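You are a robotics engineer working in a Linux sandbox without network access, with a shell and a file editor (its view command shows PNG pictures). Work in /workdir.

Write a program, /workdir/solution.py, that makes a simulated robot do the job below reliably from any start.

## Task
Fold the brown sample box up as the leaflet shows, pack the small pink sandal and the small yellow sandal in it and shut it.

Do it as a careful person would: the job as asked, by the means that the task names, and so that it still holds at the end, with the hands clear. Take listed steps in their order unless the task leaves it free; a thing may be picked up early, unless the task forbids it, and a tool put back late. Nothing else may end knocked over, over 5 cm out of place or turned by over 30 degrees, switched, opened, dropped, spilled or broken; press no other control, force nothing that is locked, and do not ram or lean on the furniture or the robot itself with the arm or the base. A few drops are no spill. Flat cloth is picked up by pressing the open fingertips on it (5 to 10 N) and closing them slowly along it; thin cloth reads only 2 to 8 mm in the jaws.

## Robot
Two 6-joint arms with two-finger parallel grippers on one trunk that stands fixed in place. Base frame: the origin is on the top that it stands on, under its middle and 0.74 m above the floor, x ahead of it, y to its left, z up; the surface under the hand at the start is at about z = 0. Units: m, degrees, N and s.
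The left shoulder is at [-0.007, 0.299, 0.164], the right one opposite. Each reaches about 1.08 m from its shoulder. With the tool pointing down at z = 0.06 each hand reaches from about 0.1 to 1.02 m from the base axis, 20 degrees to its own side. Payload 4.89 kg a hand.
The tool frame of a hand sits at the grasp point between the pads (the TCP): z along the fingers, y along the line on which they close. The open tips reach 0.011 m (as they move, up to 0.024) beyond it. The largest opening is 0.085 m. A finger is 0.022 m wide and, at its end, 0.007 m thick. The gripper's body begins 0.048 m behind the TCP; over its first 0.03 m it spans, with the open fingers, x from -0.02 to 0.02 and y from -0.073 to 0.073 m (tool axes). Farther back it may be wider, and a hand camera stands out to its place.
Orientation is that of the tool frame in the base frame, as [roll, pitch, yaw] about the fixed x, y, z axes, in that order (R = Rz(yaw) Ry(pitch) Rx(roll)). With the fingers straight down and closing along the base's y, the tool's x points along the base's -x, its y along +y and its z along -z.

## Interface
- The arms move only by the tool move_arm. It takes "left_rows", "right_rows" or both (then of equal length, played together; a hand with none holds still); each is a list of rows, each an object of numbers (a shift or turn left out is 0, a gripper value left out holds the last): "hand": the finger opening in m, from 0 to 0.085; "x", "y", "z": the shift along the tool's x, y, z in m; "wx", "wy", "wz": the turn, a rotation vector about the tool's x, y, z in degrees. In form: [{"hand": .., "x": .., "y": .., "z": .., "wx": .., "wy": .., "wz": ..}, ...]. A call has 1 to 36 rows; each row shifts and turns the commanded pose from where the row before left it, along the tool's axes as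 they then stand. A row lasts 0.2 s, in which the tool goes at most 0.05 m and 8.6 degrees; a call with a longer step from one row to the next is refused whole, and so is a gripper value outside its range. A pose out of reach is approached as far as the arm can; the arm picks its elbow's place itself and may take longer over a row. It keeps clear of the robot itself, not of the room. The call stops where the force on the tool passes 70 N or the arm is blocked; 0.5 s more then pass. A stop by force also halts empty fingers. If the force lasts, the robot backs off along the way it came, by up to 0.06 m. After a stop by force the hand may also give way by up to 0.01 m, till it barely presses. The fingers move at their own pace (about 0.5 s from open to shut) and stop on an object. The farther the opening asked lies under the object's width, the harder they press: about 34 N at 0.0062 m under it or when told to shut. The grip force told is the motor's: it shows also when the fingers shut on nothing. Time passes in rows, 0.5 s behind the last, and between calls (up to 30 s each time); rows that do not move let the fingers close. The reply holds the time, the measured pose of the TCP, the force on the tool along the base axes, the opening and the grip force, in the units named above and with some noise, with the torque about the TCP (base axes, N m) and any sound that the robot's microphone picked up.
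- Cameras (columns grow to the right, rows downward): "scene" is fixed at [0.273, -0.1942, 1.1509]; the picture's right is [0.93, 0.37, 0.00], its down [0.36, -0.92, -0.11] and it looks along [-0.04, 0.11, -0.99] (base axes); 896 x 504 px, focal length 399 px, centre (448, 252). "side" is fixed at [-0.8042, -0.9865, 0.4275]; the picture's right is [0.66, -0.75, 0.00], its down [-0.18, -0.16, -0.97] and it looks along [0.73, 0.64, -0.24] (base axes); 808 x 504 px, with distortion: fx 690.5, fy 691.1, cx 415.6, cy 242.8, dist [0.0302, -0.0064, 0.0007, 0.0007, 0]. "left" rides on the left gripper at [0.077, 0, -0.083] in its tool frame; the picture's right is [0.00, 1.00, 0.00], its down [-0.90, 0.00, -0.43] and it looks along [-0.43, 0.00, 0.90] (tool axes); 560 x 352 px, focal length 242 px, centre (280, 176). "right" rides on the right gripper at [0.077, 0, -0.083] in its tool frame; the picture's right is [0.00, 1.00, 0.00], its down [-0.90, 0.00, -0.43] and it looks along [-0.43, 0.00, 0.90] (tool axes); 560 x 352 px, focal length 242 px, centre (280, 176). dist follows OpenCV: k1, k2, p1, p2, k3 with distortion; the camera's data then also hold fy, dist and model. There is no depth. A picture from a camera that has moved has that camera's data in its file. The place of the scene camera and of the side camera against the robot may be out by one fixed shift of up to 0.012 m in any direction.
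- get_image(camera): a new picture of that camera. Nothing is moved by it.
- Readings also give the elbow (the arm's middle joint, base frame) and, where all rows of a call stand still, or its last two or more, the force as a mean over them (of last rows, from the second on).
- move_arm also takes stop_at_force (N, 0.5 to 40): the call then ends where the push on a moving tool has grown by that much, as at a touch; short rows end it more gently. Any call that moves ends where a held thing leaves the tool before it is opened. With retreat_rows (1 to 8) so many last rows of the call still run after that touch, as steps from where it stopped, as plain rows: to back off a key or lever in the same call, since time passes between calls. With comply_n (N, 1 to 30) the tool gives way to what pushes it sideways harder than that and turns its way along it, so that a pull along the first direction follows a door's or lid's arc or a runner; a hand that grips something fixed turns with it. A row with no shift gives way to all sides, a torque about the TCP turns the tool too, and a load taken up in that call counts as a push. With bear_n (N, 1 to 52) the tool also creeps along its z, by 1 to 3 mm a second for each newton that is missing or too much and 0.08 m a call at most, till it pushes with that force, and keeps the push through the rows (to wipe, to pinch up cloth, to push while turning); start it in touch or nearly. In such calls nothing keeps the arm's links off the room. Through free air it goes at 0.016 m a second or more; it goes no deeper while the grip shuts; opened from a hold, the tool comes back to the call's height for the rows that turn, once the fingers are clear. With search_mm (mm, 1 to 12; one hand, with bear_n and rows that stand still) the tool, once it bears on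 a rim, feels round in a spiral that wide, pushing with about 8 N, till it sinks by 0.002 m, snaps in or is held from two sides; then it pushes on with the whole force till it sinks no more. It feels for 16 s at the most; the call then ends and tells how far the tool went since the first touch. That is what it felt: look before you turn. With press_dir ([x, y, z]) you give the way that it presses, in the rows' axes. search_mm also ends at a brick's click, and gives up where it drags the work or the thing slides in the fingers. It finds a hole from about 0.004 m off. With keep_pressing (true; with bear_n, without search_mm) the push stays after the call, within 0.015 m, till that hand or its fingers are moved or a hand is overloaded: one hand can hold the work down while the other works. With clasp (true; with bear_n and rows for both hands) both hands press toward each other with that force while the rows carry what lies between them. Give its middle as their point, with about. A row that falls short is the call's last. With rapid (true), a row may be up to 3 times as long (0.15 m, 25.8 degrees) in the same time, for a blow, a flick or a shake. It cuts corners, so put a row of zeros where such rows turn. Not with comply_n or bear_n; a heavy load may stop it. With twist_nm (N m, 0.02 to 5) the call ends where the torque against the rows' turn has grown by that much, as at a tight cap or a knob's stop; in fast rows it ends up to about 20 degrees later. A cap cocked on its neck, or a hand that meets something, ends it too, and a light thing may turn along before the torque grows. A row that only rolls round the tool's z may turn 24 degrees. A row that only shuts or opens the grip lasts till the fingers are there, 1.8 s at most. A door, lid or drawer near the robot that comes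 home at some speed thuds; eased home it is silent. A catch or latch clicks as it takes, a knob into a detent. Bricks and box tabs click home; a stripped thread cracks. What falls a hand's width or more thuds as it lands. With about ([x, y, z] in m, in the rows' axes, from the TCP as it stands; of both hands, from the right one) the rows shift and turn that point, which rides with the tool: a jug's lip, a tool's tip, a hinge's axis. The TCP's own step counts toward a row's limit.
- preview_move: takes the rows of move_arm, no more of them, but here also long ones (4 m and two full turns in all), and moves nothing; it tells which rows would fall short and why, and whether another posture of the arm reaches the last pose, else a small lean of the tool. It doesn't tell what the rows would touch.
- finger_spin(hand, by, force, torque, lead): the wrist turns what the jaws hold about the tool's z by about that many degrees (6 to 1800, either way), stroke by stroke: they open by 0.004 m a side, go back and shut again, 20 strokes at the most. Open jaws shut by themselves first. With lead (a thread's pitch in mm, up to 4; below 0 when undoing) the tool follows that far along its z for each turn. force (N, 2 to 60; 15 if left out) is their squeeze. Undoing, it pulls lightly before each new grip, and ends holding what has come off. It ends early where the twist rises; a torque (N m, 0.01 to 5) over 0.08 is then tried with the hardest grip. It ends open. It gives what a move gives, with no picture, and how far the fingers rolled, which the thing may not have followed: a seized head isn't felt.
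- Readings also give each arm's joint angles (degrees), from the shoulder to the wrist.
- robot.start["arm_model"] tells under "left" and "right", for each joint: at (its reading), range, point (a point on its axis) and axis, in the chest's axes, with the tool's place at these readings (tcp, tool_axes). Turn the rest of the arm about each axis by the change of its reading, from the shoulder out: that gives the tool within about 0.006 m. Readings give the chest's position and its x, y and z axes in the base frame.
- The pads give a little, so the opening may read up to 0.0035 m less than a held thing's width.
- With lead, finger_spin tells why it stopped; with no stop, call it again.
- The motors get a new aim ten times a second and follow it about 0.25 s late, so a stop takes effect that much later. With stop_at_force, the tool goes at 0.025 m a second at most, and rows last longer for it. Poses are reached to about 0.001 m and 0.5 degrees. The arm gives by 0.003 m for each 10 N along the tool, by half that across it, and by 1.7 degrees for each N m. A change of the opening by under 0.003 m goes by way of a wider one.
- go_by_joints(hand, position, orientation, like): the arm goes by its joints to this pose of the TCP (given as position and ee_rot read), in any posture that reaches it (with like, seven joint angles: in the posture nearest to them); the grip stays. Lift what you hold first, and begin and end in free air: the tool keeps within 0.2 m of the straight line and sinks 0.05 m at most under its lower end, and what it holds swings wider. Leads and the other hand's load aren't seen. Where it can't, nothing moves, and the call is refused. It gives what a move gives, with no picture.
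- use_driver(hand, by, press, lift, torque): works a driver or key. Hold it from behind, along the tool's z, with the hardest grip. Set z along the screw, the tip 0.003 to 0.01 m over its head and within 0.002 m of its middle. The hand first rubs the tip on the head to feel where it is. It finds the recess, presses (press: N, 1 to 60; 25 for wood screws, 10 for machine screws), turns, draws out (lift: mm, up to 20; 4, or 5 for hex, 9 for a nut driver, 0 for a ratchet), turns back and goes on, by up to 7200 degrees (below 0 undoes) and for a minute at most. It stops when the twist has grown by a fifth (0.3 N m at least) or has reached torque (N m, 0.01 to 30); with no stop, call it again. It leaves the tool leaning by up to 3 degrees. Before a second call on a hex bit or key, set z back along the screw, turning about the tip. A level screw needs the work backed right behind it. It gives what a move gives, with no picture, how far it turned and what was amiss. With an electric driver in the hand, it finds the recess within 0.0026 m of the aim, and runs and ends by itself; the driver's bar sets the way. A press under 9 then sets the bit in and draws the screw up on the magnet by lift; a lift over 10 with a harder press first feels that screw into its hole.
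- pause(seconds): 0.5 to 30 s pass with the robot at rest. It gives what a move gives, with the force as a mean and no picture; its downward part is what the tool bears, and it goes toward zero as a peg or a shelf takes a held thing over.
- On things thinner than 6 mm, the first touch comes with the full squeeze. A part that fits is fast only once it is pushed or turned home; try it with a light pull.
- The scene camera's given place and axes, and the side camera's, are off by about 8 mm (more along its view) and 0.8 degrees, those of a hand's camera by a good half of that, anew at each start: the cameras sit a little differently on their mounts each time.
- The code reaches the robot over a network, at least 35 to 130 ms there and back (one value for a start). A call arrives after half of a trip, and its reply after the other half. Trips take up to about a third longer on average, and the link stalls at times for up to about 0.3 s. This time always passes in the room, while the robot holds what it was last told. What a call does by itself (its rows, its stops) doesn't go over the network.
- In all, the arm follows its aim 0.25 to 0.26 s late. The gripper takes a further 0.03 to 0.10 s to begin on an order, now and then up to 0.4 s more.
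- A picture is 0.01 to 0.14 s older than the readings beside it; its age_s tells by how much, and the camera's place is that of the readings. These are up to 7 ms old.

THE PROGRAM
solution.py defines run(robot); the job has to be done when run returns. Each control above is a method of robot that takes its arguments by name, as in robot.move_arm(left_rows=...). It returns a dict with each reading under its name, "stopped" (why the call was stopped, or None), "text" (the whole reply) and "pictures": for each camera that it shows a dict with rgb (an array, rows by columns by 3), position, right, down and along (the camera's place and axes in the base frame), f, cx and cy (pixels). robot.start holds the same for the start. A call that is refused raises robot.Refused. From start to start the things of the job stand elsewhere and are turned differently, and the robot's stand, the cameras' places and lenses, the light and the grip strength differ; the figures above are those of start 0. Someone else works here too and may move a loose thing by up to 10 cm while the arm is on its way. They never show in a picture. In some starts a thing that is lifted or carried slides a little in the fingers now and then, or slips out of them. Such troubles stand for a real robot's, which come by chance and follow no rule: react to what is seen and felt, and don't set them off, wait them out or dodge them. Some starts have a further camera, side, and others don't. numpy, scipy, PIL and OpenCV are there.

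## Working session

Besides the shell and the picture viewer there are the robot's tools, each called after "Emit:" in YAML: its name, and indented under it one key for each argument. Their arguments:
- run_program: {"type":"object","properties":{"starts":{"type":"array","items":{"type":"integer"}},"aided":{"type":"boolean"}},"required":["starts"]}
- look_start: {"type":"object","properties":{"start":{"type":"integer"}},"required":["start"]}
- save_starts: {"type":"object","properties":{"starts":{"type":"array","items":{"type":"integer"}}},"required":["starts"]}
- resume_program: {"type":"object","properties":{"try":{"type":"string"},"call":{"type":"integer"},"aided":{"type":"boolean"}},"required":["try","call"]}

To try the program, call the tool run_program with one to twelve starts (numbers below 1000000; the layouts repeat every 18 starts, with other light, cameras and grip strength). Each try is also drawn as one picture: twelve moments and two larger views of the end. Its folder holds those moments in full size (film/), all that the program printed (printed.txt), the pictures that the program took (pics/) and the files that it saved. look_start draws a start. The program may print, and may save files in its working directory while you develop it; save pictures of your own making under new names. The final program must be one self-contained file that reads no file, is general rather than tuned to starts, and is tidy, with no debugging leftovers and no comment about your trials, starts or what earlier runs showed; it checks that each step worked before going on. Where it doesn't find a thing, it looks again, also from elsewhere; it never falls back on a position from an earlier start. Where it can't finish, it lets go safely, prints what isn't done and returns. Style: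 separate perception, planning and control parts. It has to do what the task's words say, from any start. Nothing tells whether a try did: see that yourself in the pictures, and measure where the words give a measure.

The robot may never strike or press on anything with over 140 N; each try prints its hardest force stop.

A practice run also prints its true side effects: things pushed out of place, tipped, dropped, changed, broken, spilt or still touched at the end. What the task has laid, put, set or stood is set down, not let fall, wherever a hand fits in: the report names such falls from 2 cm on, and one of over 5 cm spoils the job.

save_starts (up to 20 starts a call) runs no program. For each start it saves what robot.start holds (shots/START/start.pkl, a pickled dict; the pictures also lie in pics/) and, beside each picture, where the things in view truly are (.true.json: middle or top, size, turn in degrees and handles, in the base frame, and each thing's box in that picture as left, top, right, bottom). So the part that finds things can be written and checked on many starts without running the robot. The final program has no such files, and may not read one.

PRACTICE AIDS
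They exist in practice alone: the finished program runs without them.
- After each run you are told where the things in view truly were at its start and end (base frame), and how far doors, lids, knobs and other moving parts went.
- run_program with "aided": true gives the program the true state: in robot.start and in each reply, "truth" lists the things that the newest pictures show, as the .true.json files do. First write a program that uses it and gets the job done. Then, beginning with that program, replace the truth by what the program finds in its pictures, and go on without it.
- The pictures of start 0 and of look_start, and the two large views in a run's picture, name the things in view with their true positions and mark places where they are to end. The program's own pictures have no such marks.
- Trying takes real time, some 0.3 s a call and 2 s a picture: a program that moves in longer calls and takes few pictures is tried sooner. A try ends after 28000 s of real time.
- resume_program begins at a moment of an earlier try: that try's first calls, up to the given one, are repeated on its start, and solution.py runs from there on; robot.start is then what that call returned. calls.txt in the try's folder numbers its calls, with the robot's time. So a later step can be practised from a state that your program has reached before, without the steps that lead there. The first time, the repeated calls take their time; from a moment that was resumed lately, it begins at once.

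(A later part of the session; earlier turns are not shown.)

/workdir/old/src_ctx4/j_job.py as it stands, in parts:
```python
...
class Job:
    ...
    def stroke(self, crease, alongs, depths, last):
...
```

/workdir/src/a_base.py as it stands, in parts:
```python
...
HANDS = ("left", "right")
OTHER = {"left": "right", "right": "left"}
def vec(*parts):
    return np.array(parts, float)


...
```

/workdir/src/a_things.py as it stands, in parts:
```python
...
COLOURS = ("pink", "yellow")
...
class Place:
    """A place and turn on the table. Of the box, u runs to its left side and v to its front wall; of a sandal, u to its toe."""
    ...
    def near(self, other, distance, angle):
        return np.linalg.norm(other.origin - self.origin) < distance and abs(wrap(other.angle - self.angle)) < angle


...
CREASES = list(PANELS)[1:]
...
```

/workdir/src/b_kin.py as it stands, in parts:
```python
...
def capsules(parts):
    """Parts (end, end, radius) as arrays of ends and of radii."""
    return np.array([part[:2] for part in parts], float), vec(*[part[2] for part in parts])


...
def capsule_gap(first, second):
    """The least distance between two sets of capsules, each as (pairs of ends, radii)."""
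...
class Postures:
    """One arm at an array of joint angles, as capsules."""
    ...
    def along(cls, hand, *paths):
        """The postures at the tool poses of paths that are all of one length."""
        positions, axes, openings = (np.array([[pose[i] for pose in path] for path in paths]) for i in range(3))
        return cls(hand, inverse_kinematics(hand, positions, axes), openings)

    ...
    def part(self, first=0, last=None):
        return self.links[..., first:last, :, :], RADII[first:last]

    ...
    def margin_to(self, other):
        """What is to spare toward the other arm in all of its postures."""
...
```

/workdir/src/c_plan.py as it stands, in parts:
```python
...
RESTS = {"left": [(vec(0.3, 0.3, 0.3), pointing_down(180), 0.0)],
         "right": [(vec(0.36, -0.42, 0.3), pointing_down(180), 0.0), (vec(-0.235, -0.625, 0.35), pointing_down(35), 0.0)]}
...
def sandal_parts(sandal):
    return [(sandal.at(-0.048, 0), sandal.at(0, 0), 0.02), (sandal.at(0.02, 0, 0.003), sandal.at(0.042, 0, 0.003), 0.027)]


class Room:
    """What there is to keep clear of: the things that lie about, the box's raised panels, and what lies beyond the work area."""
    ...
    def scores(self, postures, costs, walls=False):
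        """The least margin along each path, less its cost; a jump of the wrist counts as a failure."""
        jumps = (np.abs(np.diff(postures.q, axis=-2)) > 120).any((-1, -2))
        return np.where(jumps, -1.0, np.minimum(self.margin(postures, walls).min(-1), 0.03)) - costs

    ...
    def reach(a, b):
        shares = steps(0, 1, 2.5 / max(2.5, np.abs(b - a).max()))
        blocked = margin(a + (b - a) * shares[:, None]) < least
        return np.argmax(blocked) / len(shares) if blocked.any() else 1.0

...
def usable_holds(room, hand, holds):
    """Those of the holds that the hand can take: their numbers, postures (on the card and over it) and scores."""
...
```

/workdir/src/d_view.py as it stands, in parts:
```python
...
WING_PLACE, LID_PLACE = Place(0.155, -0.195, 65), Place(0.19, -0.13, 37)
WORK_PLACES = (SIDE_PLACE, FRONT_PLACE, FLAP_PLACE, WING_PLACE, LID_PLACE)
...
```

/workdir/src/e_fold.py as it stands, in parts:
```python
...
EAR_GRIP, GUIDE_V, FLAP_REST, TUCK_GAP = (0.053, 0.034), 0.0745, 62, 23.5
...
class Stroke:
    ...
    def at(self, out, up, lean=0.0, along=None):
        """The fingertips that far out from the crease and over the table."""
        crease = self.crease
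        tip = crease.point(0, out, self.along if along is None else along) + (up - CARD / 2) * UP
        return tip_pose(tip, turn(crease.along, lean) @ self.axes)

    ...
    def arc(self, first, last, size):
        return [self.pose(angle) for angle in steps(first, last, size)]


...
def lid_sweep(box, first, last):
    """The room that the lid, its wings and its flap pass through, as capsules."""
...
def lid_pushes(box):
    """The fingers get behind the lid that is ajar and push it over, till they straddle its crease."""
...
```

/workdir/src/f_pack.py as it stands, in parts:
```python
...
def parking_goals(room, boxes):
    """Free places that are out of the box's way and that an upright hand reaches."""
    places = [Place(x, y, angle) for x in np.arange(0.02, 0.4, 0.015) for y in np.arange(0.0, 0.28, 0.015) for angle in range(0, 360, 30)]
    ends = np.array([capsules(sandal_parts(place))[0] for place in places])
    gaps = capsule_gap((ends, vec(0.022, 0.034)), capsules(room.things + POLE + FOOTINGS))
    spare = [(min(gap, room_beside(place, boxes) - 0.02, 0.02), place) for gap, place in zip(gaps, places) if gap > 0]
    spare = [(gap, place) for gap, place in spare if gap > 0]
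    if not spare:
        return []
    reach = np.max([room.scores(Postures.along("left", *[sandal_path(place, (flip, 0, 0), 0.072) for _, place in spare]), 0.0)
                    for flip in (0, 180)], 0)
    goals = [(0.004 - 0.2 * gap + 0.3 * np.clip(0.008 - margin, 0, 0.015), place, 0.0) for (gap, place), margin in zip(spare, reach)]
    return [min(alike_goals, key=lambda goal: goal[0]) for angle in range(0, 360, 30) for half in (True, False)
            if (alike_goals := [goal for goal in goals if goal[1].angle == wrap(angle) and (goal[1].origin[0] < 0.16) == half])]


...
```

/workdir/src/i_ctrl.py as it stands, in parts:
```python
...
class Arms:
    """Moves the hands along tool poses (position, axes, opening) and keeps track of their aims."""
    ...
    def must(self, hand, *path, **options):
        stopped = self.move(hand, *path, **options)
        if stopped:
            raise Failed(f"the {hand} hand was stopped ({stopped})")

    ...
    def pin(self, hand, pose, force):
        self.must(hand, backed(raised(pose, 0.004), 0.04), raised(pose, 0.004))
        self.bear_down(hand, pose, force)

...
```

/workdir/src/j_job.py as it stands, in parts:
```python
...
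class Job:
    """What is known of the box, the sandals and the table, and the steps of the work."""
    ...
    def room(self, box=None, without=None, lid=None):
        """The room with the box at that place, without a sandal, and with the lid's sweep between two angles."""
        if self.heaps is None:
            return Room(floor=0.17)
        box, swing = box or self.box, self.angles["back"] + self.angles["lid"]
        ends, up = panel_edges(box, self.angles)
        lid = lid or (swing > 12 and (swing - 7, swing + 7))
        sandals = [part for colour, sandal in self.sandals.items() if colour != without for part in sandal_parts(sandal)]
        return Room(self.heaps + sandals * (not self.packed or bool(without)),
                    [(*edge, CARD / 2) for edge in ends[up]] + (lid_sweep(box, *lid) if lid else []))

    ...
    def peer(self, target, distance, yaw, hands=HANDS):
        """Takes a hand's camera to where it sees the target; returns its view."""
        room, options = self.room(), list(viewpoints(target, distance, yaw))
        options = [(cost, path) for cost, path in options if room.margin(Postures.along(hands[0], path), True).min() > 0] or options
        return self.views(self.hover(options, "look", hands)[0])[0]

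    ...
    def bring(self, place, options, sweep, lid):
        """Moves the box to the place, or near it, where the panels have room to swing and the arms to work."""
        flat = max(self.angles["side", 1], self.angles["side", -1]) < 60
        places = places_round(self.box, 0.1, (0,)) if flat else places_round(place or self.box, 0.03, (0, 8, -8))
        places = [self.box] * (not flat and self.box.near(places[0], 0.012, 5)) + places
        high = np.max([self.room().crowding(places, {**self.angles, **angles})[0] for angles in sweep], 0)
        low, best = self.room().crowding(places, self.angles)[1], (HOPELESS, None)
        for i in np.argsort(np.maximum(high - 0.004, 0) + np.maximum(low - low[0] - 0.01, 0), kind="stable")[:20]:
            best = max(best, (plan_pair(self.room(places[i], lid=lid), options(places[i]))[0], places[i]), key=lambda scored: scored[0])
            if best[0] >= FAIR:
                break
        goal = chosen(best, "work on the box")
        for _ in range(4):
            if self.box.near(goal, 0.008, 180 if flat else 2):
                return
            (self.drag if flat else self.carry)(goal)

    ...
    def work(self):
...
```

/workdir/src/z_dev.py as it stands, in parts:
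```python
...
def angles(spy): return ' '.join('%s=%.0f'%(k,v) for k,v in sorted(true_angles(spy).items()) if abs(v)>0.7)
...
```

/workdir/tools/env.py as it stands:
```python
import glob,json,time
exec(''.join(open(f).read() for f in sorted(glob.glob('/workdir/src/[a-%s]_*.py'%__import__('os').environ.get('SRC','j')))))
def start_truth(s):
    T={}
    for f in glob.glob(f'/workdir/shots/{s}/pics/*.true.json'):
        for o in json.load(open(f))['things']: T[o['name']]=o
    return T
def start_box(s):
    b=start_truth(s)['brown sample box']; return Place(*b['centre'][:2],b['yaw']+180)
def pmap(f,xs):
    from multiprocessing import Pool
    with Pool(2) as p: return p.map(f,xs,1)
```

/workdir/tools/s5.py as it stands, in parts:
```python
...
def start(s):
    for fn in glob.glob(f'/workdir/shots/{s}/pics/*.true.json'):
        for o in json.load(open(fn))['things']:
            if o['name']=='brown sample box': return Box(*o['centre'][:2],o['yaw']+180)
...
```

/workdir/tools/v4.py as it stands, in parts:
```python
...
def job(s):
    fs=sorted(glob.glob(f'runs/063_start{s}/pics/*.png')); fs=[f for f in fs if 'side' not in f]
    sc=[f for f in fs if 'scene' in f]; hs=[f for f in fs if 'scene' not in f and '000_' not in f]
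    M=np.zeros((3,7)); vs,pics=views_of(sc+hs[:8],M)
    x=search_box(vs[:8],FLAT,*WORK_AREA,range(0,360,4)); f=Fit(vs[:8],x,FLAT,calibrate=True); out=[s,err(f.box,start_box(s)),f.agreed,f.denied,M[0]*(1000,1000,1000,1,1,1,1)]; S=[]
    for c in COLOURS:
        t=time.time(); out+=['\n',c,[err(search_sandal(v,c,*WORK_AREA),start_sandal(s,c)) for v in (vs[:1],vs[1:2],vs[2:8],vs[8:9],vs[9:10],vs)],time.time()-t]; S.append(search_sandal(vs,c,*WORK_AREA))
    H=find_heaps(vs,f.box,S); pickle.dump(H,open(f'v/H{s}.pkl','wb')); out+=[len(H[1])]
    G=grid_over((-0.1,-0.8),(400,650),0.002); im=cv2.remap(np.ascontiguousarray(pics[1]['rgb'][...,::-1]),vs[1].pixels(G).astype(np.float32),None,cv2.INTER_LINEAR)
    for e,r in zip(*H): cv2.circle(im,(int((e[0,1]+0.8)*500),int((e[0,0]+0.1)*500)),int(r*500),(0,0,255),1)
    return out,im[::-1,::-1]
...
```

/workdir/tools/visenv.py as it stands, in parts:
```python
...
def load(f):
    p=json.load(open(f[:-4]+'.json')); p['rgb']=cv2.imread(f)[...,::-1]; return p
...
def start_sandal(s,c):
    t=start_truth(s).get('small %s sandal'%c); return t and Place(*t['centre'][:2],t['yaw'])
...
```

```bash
        self.fold_panel("flap", place, flap_strokes, FLAP_FOLD, {"flap": float(FLAP_REST)})

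    def fold_ear(self, side, end, place):
        ear = ("ear", side, end)
        hand, hold, path = self.set_up(place, lambda box: ear_twists(box, side, end, self.angles[ear]))
        self.expect({ear: 90.0}, {ear: 20.0})
        twist_ear(self.arms, hand, hold, path, 24 if end < 0 else 5)
        self.look()

    def fold_front(self, place):
        arms = self.arms
        hand, hold, detail = self.set_up(place, front_rolls, [{"inner": 90}, {"front": 45, "inner": 90}])
        self.expect({"front": 90.0, "top": 85.0, "inner": 95.0}, {"front": 50.0, "top": 35.0, "inner": 65.0}, {"inner": 45.0})
        roll_front(arms, hand, hold, *detail, self.angles["front"])
        options, clicks = list(rim_presses(self.box)), 0
        for _ in range(2):
            _, number, _ = chosen(plan_alone(self.room(), options, {OTHER[hand]: [arms.aim[hand]]}), "press the tabs home")
            over, rim = options.pop(number)[1]
            arms.reach(self.room(), {OTHER[hand]: over})
            clicks += press_tabs(arms, OTHER[hand], over, rim)
            if clicks >= 2:
                break
        arms.grip(hand, 0.03, 3)
        arms.must(hand, raised(arms.aim[hand], 0.08))
        self.latched = clicks > 0
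        self.look()

    def raise_back(self, place):
        hand, hold, path = self.set_up(place, lid_lifts, lid=(0, 90))
        self.expect({"back": 35.0, "lid": 0.0})
        lift_lid(self.arms, hand, hold, path)
        self.look()

    def shut_lid(self, place):
        arms = self.arms
        hand, hold, (path, along) = self.set_up(place, lid_pushes, lid=(0, 180 - TUCK_GAP))
        self.expect(SHUT, {"back": 68.0, "lid": 53.0}, {"back": 85.0, "lid": 65.0})
        push_lid(arms, hand, hold, path)
        self.angles.update(back=90.0, lid=90 - TUCK_GAP)
        room, options = self.room(lid=(175 - TUCK_GAP, 180 - TUCK_GAP)), list(flap_shoves(self.box, along))
        shove = options[chosen(plan_alone(room, options, {OTHER[hand]: [arms.aim[hand]]}), "tuck the flap in")[1]][1]
        arms.reach(room, {OTHER[hand]: shove[0]})
        tuck_flap(arms, hand, self.box, along, shove)
        self.robot.pause(seconds=3)
        self.look()

    def move_sandal(self, colour, goals, grips):
        """Takes a sandal to one of the goals and sets it down there; returns False if there is no way to."""
        arms, room, sandal = self.arms, self.room(without=colour), self.sandals[colour]
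        choice = plan_transfer(room, sandal, goals, grips, arms.stands(room))[1] if goals else None
        if choice is None:
            return False
        hand, grip, (_, goal, ground), other = choice
        arms.reach(room, {hand: sandal_path(sandal, grip, 0.072)[0], OTHER[hand]: other})
        seen = search_sandal(self.views(hand), colour, sandal.origin[:2] - 0.03, sandal.origin[:2] + 0.03)
        if seen is None or not seen.near(sandal, 0.02, 12):
            self.find_sandal(colour)
            raise Failed(f"the {colour} sandal isn't where it was")
        over, pick = sandal_path(seen, grip, 0.072, CARD * (off_blank(self.box, seen.origin) < 0))
        above, place = sandal_path(goal, grip, 0.01, ground)
        arms.must(hand, raised(pick, 0.05), pick, step=0.025)
        gripped = arms.grip(hand, 0.01, 3) > 0.02
        if gripped:
            self.carry_sandal(room, hand, opened(over, 0.01), above, place)
            gripped = arms.width(hand) > 0.02
        arms.grip(hand, max(0.06, min(0.085, arms.width(hand) + 0.008)), 3)
        arms.must(hand, raised(arms.aim[hand], max(0.0, over[0][2] - arms.aim[hand][0][2])))
        self.sandals[colour] = gripped and search_sandal(self.views(hand), colour, goal.origin[:2] - 0.05, goal.origin[:2] + 0.05) or seen
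        if self.sandals[colour] is seen:
            self.find_sandal(colour)
            raise Failed(f"the {colour} sandal slipped from the jaws")
        return True

    def carry_sandal(self, room, hand, over, above, place):
        """Takes what the jaws hold to its place; if the way is barred, it is put back."""
        arms, pick = self.arms, self.arms.aim[hand]
        try:
            arms.must(hand, over, step=0.025)
            if arms.width(hand) > 0.02:
                arms.reach(room, {hand: above}, SANDAL_REACH)
            if arms.width(hand) > 0.02:
                arms.must(hand, raised(place, 0.02), step=0.025)
                arms.move(hand, raised(place, 0.0005), step=0.008)
        except Failed:
            arms.move(hand, raised(arms.aim[hand], over[0][2] - arms.aim[hand][0][2]), over, pick, step=0.025)
            raise

    def park(self, colour, boxes):
        goals = parking_goals(self.room(without=colour), boxes)
        if not self.move_sandal(colour, goals, GRIPS):
            raise Failed(f"no room to put the {colour} sandal aside")

    def clear_away(self, colour):
        """Puts a sandal aside if it lies where the box will need room."""
        boxes = [self.box, *WORK_PLACES * (self.angles["back"] < 12)]
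        for _ in range(TRIES):
            if colour not in self.sandals:
                self.find_sandal(colour)
            if colour in self.packed or room_beside(self.sandals[colour], boxes) > 0.012:
                return
            self.park(colour, boxes)

    def pack(self, colour):
        self.look()
        goals = packing_goals(self.box, [self.sandals[other] for other in self.packed])
        if self.move_sandal(colour, goals, [grip for grip in GRIPS if abs(grip[1]) < 40 and abs(grip[2]) < 10]):
            self.look()
            if lies_in(self.box, self.sandals[colour]):
                self.packed.add(colour)
        else:
            self.park(colour, [self.box])

    def work(self):
        def stands(crease, least):
            return lambda: self.angles[crease] > least

        self.persist("find the box", lambda: self.heaps is not None, self.survey, 3)
        self.persist("fold the left side up", stands(("side", 1), 78), lambda: self.fold_side(1, None), 8)
        self.persist("fold the right side up", stands(("side", -1), 78), lambda: self.fold_side(-1, SIDE_PLACE))
        for side, end, place in ((1, 1, SIDE_PLACE), (1, -1, SIDE_PLACE), (-1, 1, SIDE_PLACE), (-1, -1, FRONT_PLACE)):
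            self.persist("turn an ear in", stands(("ear", side, end), 70), lambda: self.fold_ear(side, end, place))
        self.persist("roll the front wall in", lambda: self.latched and self.angles["front"] > 78, lambda: self.fold_front(FRONT_PLACE))
        self.persist("fold the left wing", stands(("wing", 1), 78), lambda: self.fold_wing(1, FLAP_PLACE))
        self.persist("fold the flap", stands("flap", 45), lambda: self.fold_flap(FLAP_PLACE))
        self.persist("fold the right wing", stands(("wing", -1), 78), lambda: self.fold_wing(-1, WING_PLACE))
        self.persist("raise the back wall", stands("back", 18), lambda: self.raise_back(LID_PLACE))
        for colour in COLOURS[::-1]:
            self.persist(f"pack the {colour} sandal", lambda: colour in self.packed, lambda: self.pack(colour), 8)
        self.persist("shut the lid", lambda: self.angles["back"] + self.angles["lid"] > 172, lambda: self.shut_lid(LID_PLACE))


def run(robot):
    job = Job(robot)
    try:
        job.work()
        print("The box is folded, packed and shut.")
    except (Failed, robot.Refused) as trouble:
        job.arms.let_go()
        print(f"Not done: {trouble}, and the steps after it.")
P
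cat > src/z_dev.py <<'P'


import time, pickle, json, sys, base64, traceback
np.set_printoptions(suppress=True,linewidth=200)
_AIM=open('aims.txt','w'); _LOG=open('log.txt','w')
def log(*a): _print(*a,file=_LOG,flush=True)
_print=print
def print(*a): log('PRINT',*a); _print(*a)
SHORT={'front':'fw','top':'wt','inner':'iw','back':'bw','lid':'lid','flap':'lf'}
for _s,_n in ((1,'l'),(-1,'r')): SHORT.update({('side',_s):_n+'s',('wing',_s):_n+'lw',('ear',_s,1):_n+'fe',('ear',_s,-1):_n+'be'})
class Spy:
    def __init__(s,robot):
        s.job=None; s.r=robot; s.start=robot.start; s.n=0; s.T={}; s.take(robot.start); s.Refused=robot.Refused; s.t=0; s.last=''
    def mark(s):
        j=s.job; d={k:v for k,v in vars(j).items() if k not in('robot','arms') and not callable(v)}
        P=lambda p:p and (*map(float,p.origin[:2]),float(p.angle))
        d['box']=P(j.box); d['sandals']={c:P(p) for c,p in j.sandals.items()}; d['aim']=j.arms.aim
        _print(json.dumps([s.n,base64.b64encode(pickle.dumps(d)).decode()]),file=_AIM,flush=True)
    def take(s,rep):
        if 'truth' in rep: s.T.update({t['name'].replace('brown sample box','').strip() or 'box':t for t in rep['truth']})
        s.t=rep.get('time',getattr(s,'t',0))
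    def __getattr__(s,k):
        def f(**kw):
            rep=getattr(s.r,k)(**kw)
            if k!='preview_move': s.n+=1
            s.take(rep)
            if k=='move_arm':
                who=[fr for fr in traceback.extract_stack() if fr.name not in('f','send','move','must','grip','settle','push','bear_down')][-1]
                nt=[l[:170] for l in rep['text'].split('\n') if l and not re.match(r'(time|left_|right_|chest|left joints|right joints)',l) and 'stops so far' not in l]
                h=[h for h in HANDS if h+'_rows' in kw][0]; B=s.job.box or Place(0,0,0); A=angles(s); old=set(s.last.split()); s.last=A; x=s.T.get('box')
                log(' #%d'%s.n,who.name,h[0],len(kw[h+'_rows']),(B.local(np.array(rep[h+'_position']))*1000).round().astype(int),'F',(np.array(rep[h+'_contact_force'])@B.axes).round().astype(int),'w%.1f'%(rep[h+'_gripper_width']*1000),
                    x and (B.local(np.array(x['centre']))[:2]*1000).round().astype(int),x and round(wrap(x['yaw']+180-B.angle)),x and x['tilt'] or '',' '.join(a for a in A.split() if a not in old),*nt)
            return rep
        return f
def true_angles(spy): return {(''.join(w[0] for w in k.split()) if ' ' in k else k):v['now'] for k,v in spy.T.items() if 'now' in v}
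def angles(spy): return ' '.join('%s=%.0f'%(k,v) for k,v in sorted(true_angles(spy).items()) if abs(v)>0.7)
def true_box(spy):
    T=spy.T; b=T['box']; az=b['yaw']+180; B=Place(*b['centre'][:2],az); d=[]
    for k,t in T.items():
        if k in('lid flap','inner wall','lid') and 'pivot' in t and t['pivot'][2]<0.006:
            l=B.local(np.array(t['pivot'])); d.append((l[1],l[0]))
    if d:
        d=np.array(d); az-=math.degrees((d[:,0]*d[:,1]).sum()/(d[:,0]**2).sum())
    return Place(*b['centre'][:2],az)
def true_sandal(spy,c):
    t=spy.T.get('small %s sandal'%c); return t and Place(*t['centre'][:2],t['yaw'])
fmt=lambda p:p and '(%.0f,%.0f,%.1f)'%(*p.origin[:2]*1000,p.angle)
dif=lambda a,b:a and b and '[%.1f %.1f %.1f]'%(*b.local(a.origin)[:2]*1000,wrap(a.angle-b.angle))
def begin(robot):
    spy=Spy(robot); job=spy.job=Job(spy); G=globals()
    if RESUME:
        spy.n=RESUME[0]; d=pickle.loads(base64.b64decode(RESUME[1])); job.arms.aim=d.pop('aim'); vars(job).update(d)
        job.box=job.box and Place(*job.box); job.sandals={c:Place(*p) for c,p in job.sandals.items()}
    def wrapf(name,after):
        old=G[name]
        def new(*a,**k):
            t=time.time(); r=old(*a,**k); after(r,time.time()-t,*a); return r
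        G[name]=new
    def seen(f,t,*a):
        A=true_angles(spy)
        log('FIT #%d t%.0f'%(spy.n,spy.t),fmt(f.box),'box' in spy.T and dif(f.box,true_box(spy)),f.agreed,f.denied,(f.spread[:3]*(1000,1000,1)).round(1),'' if f.sound else 'UNSOUND',
            ' '.join('%s=%.0f/%.0f'%(SHORT[c],v,A.get(SHORT[c],999)) for c,v in f.angles.items() if abs(v)>2 or abs(A.get(SHORT[c],0))>2).replace('/999',''),'%.1fs'%t)
    wrapf('track_box',seen)
    wrapf('plan_pair',lambda r,t,*a:log('pair',round(r[0],3),r[1] and (r[1][0],int(r[1][1]),int(r[1][2])),'%.1fs'%t))
    wrapf('plan_transfer',lambda r,t,*a:log('transfer',round(r[0],3),r[1] and (r[1][:2],fmt(r[1][2][1])),'%.1fs'%t))
    wrapf('plan_legs',lambda r,t,*a:(t>2 or r is None) and log('legs',r and [h for h,p in r],'%.1fs'%t))
    def ss(r,t,views,c,low,high):
        T=true_sandal(spy,c)
        if high[0]-low[0]<0.2 or (r and T and not r.near(T,0.012,10)): log('sandal',c,fmt(r),dif(r,T),T and (spy.T['small %s sandal'%c]['centre'][2],spy.T['small %s sandal'%c]['tilt']))
    wrapf('search_sandal',ss)
    old=job.persist
    def persist(what,done,action,*a):
        def act():
            log('STEP',what,'#%d t%.0f'%(spy.n,spy.t),time.strftime('%X'),fmt(job.box),'box' in spy.T and dif(job.box,true_box(spy))); spy.mark(); action()
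        old(what,done,act,*a)
    job.persist=persist
    return spy,job
def run(robot):
    spy,job=begin(robot)
    try: main(spy,job)
    except Exception as e: log('EXC',repr(e)[:300],[(f.name,f.lineno) for f in traceback.extract_tb(e.__traceback__)])
    spy.mark(); log('END #%d t%.0f'%(spy.n,spy.t),time.strftime('%X'),angles(spy))
P
cat > tools/b.sh <<'P'
#!/bin/bash
# b.sh exp.py [run call]
cd /workdir; cat src/[a-y]_*.py src/z_dev.py $1 > solution.py
python3 - $2 $3 >> solution.py <<'Q'
import sys,json,glob
r=None
if len(sys.argv)>2:
    for f in glob.glob('runs/%s*/**/aims.txt'%sys.argv[1],recursive=True):
        for l in open(f):
            j=json.loads(l)
            if j[0]==int(sys.argv[2]): r=j
    assert r
print('RESUME=',r)
Q
python3 -m py_compile solution.py; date
P
cat > exp/all.py <<'P'
def main(spy,job): job.work()
P
tools/b.sh exp/all.py; python3 -m pyflakes solution.py 2>&1 | head
```

```text
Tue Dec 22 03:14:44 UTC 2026
python3.13: No module named pyflakes
```

```bash
cd /workdir; sed -i 's/out+=\[len(H\[1\])\]/out+=[len(H)]/; s/for e,r in zip(\*H): cv2.circle(im,(int((e\[0,1\]+0.8)\*500),int((e\[0,0\]+0.1)\*500))/for e,_,r in H: cv2.circle(im,(int((e[1]+0.8)*500),int((e[0]+0.1)*500))/' tools/v4.py; SRC=a python3 tools/v4.py | grep yellow | awk '{print $NF}'
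cat > tools/mock.py <<'P'
exec(open('/workdir/tools/visenv.py').read())
import traceback
OUT=[]
def print(*a): OUT.append(' '.join(map(str,a)))
fmt=lambda p:p and '(%.0f,%.0f,%.0f)'%(*p.origin[:2]*1000,p.angle)
class Rob:
    class Refused(Exception): pass
    def __init__(s,st): s.start=st
    def pause(s,**k): pass
class MArms(Arms):
    rows=0; calls=0
    def pose(s,h): return s.aim[h][:2] if hasattr(s,'aim') else Arms.pose(s,h)
    def width(s,h): return 0.085 if not hasattr(s,'aim') else {0.0:0.003,0.004:0.01,0.01:0.052}.get(s.aim[h][2],s.aim[h][2])
    def force(s,h): return vec(0,0,50)
    def send(s,h,poses,**o):
        s.rows+=len(poses); s.calls+=1; s.aim[h]=poses[-1]; s.reading={'text':'click click','stopped':None}
        if not Postures.along(h,poses).reached.all(): print('  UNREACHED',h,traceback.extract_stack()[-4].name)
        return None,len(poses)
def raise_panel(arms,hand,hold,stroke,angle): arms.pin(OTHER[hand],hold,40); arms.must(hand,stroke.start,*stroke.arc(15,85,7))
rng=np.random.default_rng(0)
class MJob(Job):
    def views(s,*c): return [None]
    def look(s):
        s.angles.update(s.guesses[0]); s.guesses=[{}]; s.box=Place(*(s.box.origin[:2]+rng.normal(0,0.0012,2)),s.box.angle+rng.normal(0,0.4))
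    def survey(s):
        s.box=start_box(s.s); t=s.box.at(0.02,0.02)
        for hand in HANDS[::-1]:
            s.arms.reach(s.room(), {OTHER[hand]: RESTS[OTHER[hand]][-1]})
            for d,y in ((0.36,180),(0.3,-90),(0.27,0)): s.peer(t,d,y,(hand,))
        s.peer(vec(0.16,0.14,0),0.34,0,('left',))
        s.sandals={c:start_sandal(s.s,c) for c in COLOURS}; s.heaps=pickle.load(open('v/H%d.pkl'%(s.s if s.s in(0,6,13,3) else (13,3,0)[s.s%3]),'rb'))
    def carry(s,goal): Job.carry(s,goal); print('  carry',fmt(s.box))
    def drag(s,goal): Job.drag(s,goal); print('  DRAG',fmt(s.box))
    def persist(s,what,done,action,*a):
        def act(): print(what[:14],'t%.0f'%(s.arms.rows*0.2+s.arms.calls*0.65)); action()
        Job.persist(s,what,done,act,*a)
def search_sandal(v,c,low,high):
    return LAST.pop(0)
_pt,_pp,_pl=plan_transfer,plan_pair,plan_legs
LAST=[]
def plan_transfer(room,sandal,goals,grips,stands):
    t=time.time(); r=_pt(room,sandal,goals,grips,stands); print('  transfer',fmt(sandal),round(r[0]*1000),r[1] and (r[1][:2],fmt(r[1][2][1])),len(goals),'%.1fs'%(time.time()-t))
    if r[1]: LAST[:]=[sandal,r[1][2][1]]
    return r
def plan_pair(*a):
    r=_pp(*a); OUT[-1]+=' %d%s'%(r[0]*1000,'%s%d'%(r[1][0][0],r[1][1]) if r[1] else '-'); return r
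def plan_legs(*a):
    t=time.time(); r=_pl(*a); OUT[-1]+=' {%s%s}'%(''.join(h[0]+str(len(p)) for h,p in r) if r is not None else 'NONE','' if time.time()-t<2 else ' %.0fs'%(time.time()-t)) if r!=[] else ''; return r
def job(s):
    OUT[:]=['== %d'%s]; t=time.time(); j=MJob(Rob(pickle.load(open(f'shots/{s}/start.pkl','rb')))); j.arms=MArms(j.robot); j.s=s
    try: j.work(); print('DONE t%.0f'%(j.arms.rows*0.2+j.arms.calls*0.65),j.arms.calls,'%.0fs'%(time.time()-t))
    except Failed as e: print('FAILED',e)
    except Exception as e: print(traceback.format_exc())
    return '\n'.join(OUT)
if __name__=='__main__':
    for r in pmap(job,[int(a) for a in sys.argv[1:]] or range(18)): sys.stdout.write(r+'\n')
P
time python3 tools/mock.py 0 6 | cut -c1-250
```

```text
20
23
19
19
== 0
find the box t0 {l11} {r14} {r12} {r12} {r41} {l14} {l12} {l34} {l9}
fold the left  t40
  transfer (193,66,-149) 8 (('left', (180, 0, 0)), '(20,135,-60)') 23 0.0s {l4} {l12} 18l17 18l17 {r53l20}
fold the right t87
Traceback (most recent call last):
  File "/workdir/tools/mock.py", line 51, in job
    try: j.work(); print('DONE t%.0f'%(j.arms.rows*0.2+j.arms.calls*0.65),j.arms.calls,'%.0fs'%(time.time()-t))
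         ~~~~~~^^
  File "<string>", line 1761, in work
  File "/workdir/tools/mock.py", line 36, in persist
    Job.persist(s,what,done,act,*a)
    ~~~~~~~~~~~^^^^^^^^^^^^^^^^^^^^
  File "<string>", line 1554, in persist
  File "/workdir/tools/mock.py", line 35, in act
    def act(): print(what[:14],'t%.0f'%(s.arms.rows*0.2+s.arms.calls*0.65)); action()
                                                                             ~~~~~~^^
  File "<string>", line 1761, in <lambda>
  File "<string>", line 1636, in fold_side
  File "<string>", line 1630, in fold_panel
  File "<string>", line 1615, in set_up
  File "<string>", line 1598, in bring
TypeError: can't multiply sequence by non-int of type 'numpy.bool'

== 6
find the box t0 {l11} {r12} {r12} {r12} {r44} {l13} {l12} {l34} {l8}
fold the left  t40
  transfer (262,76,-1) 8 (('left', (180, 0, 0)), '(20,135,-90)') 18 0.0s {l25} {l12} 24l15 {l12}
  DRAG (142,-214,88) 24l15 {l5r33}
fold the right t93
Traceback (most recent call last):
  File "/workdir/tools/mock.py", line 51, in job
    try: j.work(); print('DONE t%.0f'%(j.arms.rows*0.2+j.arms.calls*0.65),j.arms.calls,'%.0fs'%(time.time()-t))
         ~~~~~~^^
  File "<string>", line 1761, in work
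  File "/workdir/tools/mock.py", line 36, in persist
    Job.persist(s,what,done,act,*a)
    ~~~~~~~~~~~^^^^^^^^^^^^^^^^^^^^
  File "<string>", line 1554, in persist
  File "/workdir/tools/mock.py", line 35, in act
    def act(): print(what[:14],'t%.0f'%(s.arms.rows*0.2+s.arms.calls*0.65)); action()
                                                                             ~~~~~~^^
  File "<string>", line 1761, in <lambda>
  File "<string>", line 1636, in fold_side
  File "<string>", line 1630, in fold_panel
  File "<string>", line 1615, in set_up
  File "<string>", line 1598, in bring
TypeError: can't multiply sequence by non-int of type 'numpy.bool'

real	0m2.306s
user	0m3.803s
sys	0m0.326s
```

```bash
cd /workdir; wc -l src/*; python3 - <<'P'
def sub(f,a,b):
    s=open(f).read(); assert a in s,(f,a); open(f,'w').write(s.replace(a,b))
sub('src/j_job.py','''        places = [self.box] * (not flat and self.box.near(places[0], 0.012, 5)) + places
''','''        if not flat and self.box.near(places[0], 0.012, 5):
            places.insert(0, self.box)
''')
sub('src/j_job.py','''        boxes = [self.box, *WORK_PLACES * (self.angles["back"] < 12)]''','''        boxes = [self.box, *(WORK_PLACES if self.angles["back"] < 12 else ())]''')
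sub('src/j_job.py','''        sandals = [part for colour, sandal in self.sandals.items() if colour != without for part in sandal_parts(sandal)]
        return Room(self.heaps + sandals * (not self.packed or bool(without)),
''','''        sandals = [sandal for colour, sandal in self.sandals.items() if colour != without and (without or colour not in self.packed)]
        return Room(self.heaps + [part for sandal in sandals for part in sandal_parts(sandal)],
''')
sub('src/f_pack.py','np.arange(0.02, 0.4, 0.015)','np.arange(0.045, 0.4, 0.015)')
P
time python3 tools/mock.py 0 6 | cut -c1-250
```

```text
   80 src/a_base.py
   89 src/a_things.py
  270 src/a_vision.py
  145 src/b_kin.py
  240 src/c_plan.py
   56 src/d_view.py
  222 src/e_fold.py
   76 src/f_pack.py
  134 src/i_ctrl.py
  469 src/j_job.py
   82 src/z_dev.py
 1863 total
== 0
find the box t0 {l11} {r14} {r12} {r12} {r41} {l14} {l12} {l34} {l9}
fold the left  t40
  transfer (193,66,-149) 8 (('left', (180, 0, 0)), '(45,150,-150)') 22 0.0s {l4} {l4} 18l17 18l17 {r53l33}
fold the right t88 8r12 {l25}
  carry (200,-135,28) 8r12 {r16l10}
turn an ear in t122 30l0 30l0 {r37l15}
turn an ear in t154 30r0 30r0 {r39l30}
turn an ear in t194 9r5 9r5 {r20}
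turn an ear in t218 1l5 4l5 {r14}
  carry (152,-130,-4) 4l5 {r32l8}
roll the front t261 11l2 11l2 {l7r38} {r30}
fold the left  t301 26l4 {r13l11}
  carry (160,-190,45) 26l4 {r13l6}
fold the flap t334 25r1 25r1 {r8l12}
fold the right t352 17r5 {l12}
  carry (155,-195,65) 17r5 {r10l15}
raise the back t383 7r2 {l15}
  carry (190,-130,37) 7r2 {r6l23}
pack the yello t418
  transfer (45,150,-150) 3 (('left', (0, 0, 0)), '(215,-111,127)') 4 0.1s {l33} {l11}
pack the pink  t440
  transfer (58,243,25) -35 None 2 0.1s
  transfer (58,243,25) -5 (('left', (180, -34, 9)), '(45,150,0)') 24 0.1s {l12} {l4}
pack the pink  t455
  transfer (45,150,0) 0 (('left', (180, 0, 0)), '(163,-149,128)') 2 0.1s {l5} {l33}
shut the lid t475 -2l1 -2l9 -2l1 -2l25 -2l1 -2l9 -2l9 -2l1 -2l25 -2l1 -2l1 -2l25 -2l1 -2l25 -2l9 -2l1 -2l25 -2l1 -2l25 -2l1 {l24}
  carry (190,-138,37) -2l25 {r38l12}
Trouble with the step 'shut the lid': no room to tuck the flap in
DONE t514 200 31s
== 6
find the box t0 {l11} {r12} {r12} {r12} {r44} {l13} {l12} {l34} {l8}
fold the left  t40
  transfer (262,76,-1) 8 (('left', (180, 0, 0)), '(300,135,-180)') 17 0.0s {l25} {l24} 24l15 {l9}
  DRAG (142,-214,88) 24l15 {l5r33}
fold the right t94 8r12 {l25}
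  carry (200,-135,28) 8r12 {r8l10}
turn an ear in t128 30l0 30l0 {r31l15}
turn an ear in t158 30r0 30r0 {r40l30}
turn an ear in t197 11r5 11r5 {r20}
turn an ear in t221 1l5 4l5 {r14}
  carry (152,-130,-4) 4l5 {r32l8}
roll the front t264 9l2 9l2 {l8r38} {r30}
fold the left  t304 26l4 {r13l13}
  carry (160,-190,45) 26l4 {r13l6}
fold the flap t339 25r1 25r1 {r8l13}
fold the right t357 17r5 {l12}
  carry (155,-195,65) 17r5 {r10l15}
raise the back t388 7r2 {l15}
  carry (190,-130,37) 7r2 {r6l23}
pack the yello t423
  transfer (300,135,-180) 3 (('right', (180, 0, 0)), '(164,-152,127)') 4 0.1s {l31r32} {r7}
pack the pink  t450
  transfer (73,209,-63) -3 (('left', (180, 17, 0)), '(215,-110,-52)') 2 0.1s {r19l9} {l9}
shut the lid t470 -2l1 -2l9 -2l1 -2l25 -2l1 -2l9 -2l9 -2l1 -2l25 -2l1 -2l1 -2l25 -2l1 -2l25 -2l9 -2l1 -2l25 -2l1 -2l25 -2l1 {l3}
  carry (190,-138,37) -2l25 {r32l12}
Trouble with the step 'shut the lid': no room to tuck the flap in
DONE t503 195 32s
real	0m32.631s
user	0m51.325s
sys	0m11.782s
```

```bash
cd /workdir; cat > /tmp/t.py <<'P'
exec(open('/workdir/tools/visenv.py').read())
class R: start=pickle.load(open('shots/0/start.pkl','rb'))
j=Job(R()); j.heaps=pickle.load(open('v/H0.pkl','rb')); j.box=LID_PLACE
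j.angles={c:90.0 for c in CREASES}; j.angles.update(back=35.,lid=0.,flap=65.)
room=j.room(lid=(0,180-TUCK_GAP)); O=list(lid_pushes(j.box))
P=Postures.along('right',*[o[1] for o in O]); c=vec(*[o[0] for o in O])
print((room.scores(P,c)*1000).round()); print((Room().scores(P,c)*1000).round())
n,pr,ho,m=usable_holds(room,'left',O[0][2]); print(n,(m*1000).round())
n2,pr2,ho2,m2=usable_holds(Room(),'left',O[0][2]); print(len(n2),(m2*1000).round().max())
for i in np.argsort(-room.scores(P,c))[:6]:
    if len(n): print(i,(pr.margin_to(P[i])*1000).round().max(),(ho.margin_to(P[i,:1])*1000).round().max())
for W,nm in ((room.walls[:-len(lid_sweep(j.box,0,156.5))],'edges'),(lid_sweep(j.box,0,156.5),'sweep')):
    print(nm,(capsule_gap(pr2.part(1),capsules(W))*1000).round().max())
P
python3 /tmp/t.py; sed -n 1,12p exp/x21.py
```

```text
[ 25.  -0.  21.   0.  25.  -0.  21.   0.  29.  27.  25.  25.  29.  27.  25.  25.  16. -31.  11. -31.  16. -31.  11. -31.  27.  27.  23.  24.  12.  27.   8.  24. -14. -62. -11. -62. -14. -62. -11.
 -62.]
[ 25.  -0.  21.   0.  25.  -0.  21.   0.  29.  27.  25.  25.  29.  27.  25.  25.  16. -31.  11. -31.  16. -31.  11. -31.  27.  27.  24.  24.  27.  27.  24.  24. -14. -62. -11. -62. -14. -62. -11.
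 -62.]
[ 74  80  81  82  83  84  85  87  88  89  90  92  93  94 249 251 252 253 255] [-3. -4. -2. -2. -3. -4. -4. -3. -4. -2. -2. -4. -2. -4. -2. -3. -2. -2. -3.]
225 30.0
12 106.0 228.0
8 106.0 227.0
25 91.0 229.0
29 91.0 227.0
9 106.0 227.0
13 106.0 228.0
edges 2.0
sweep 8.0
def run(robot):
    spy,job,a,see=begin(robot); B=see(*ALL,'front',('wing',1),('wing',-1),'flap','back')
    job.shut_lid(); see()
```

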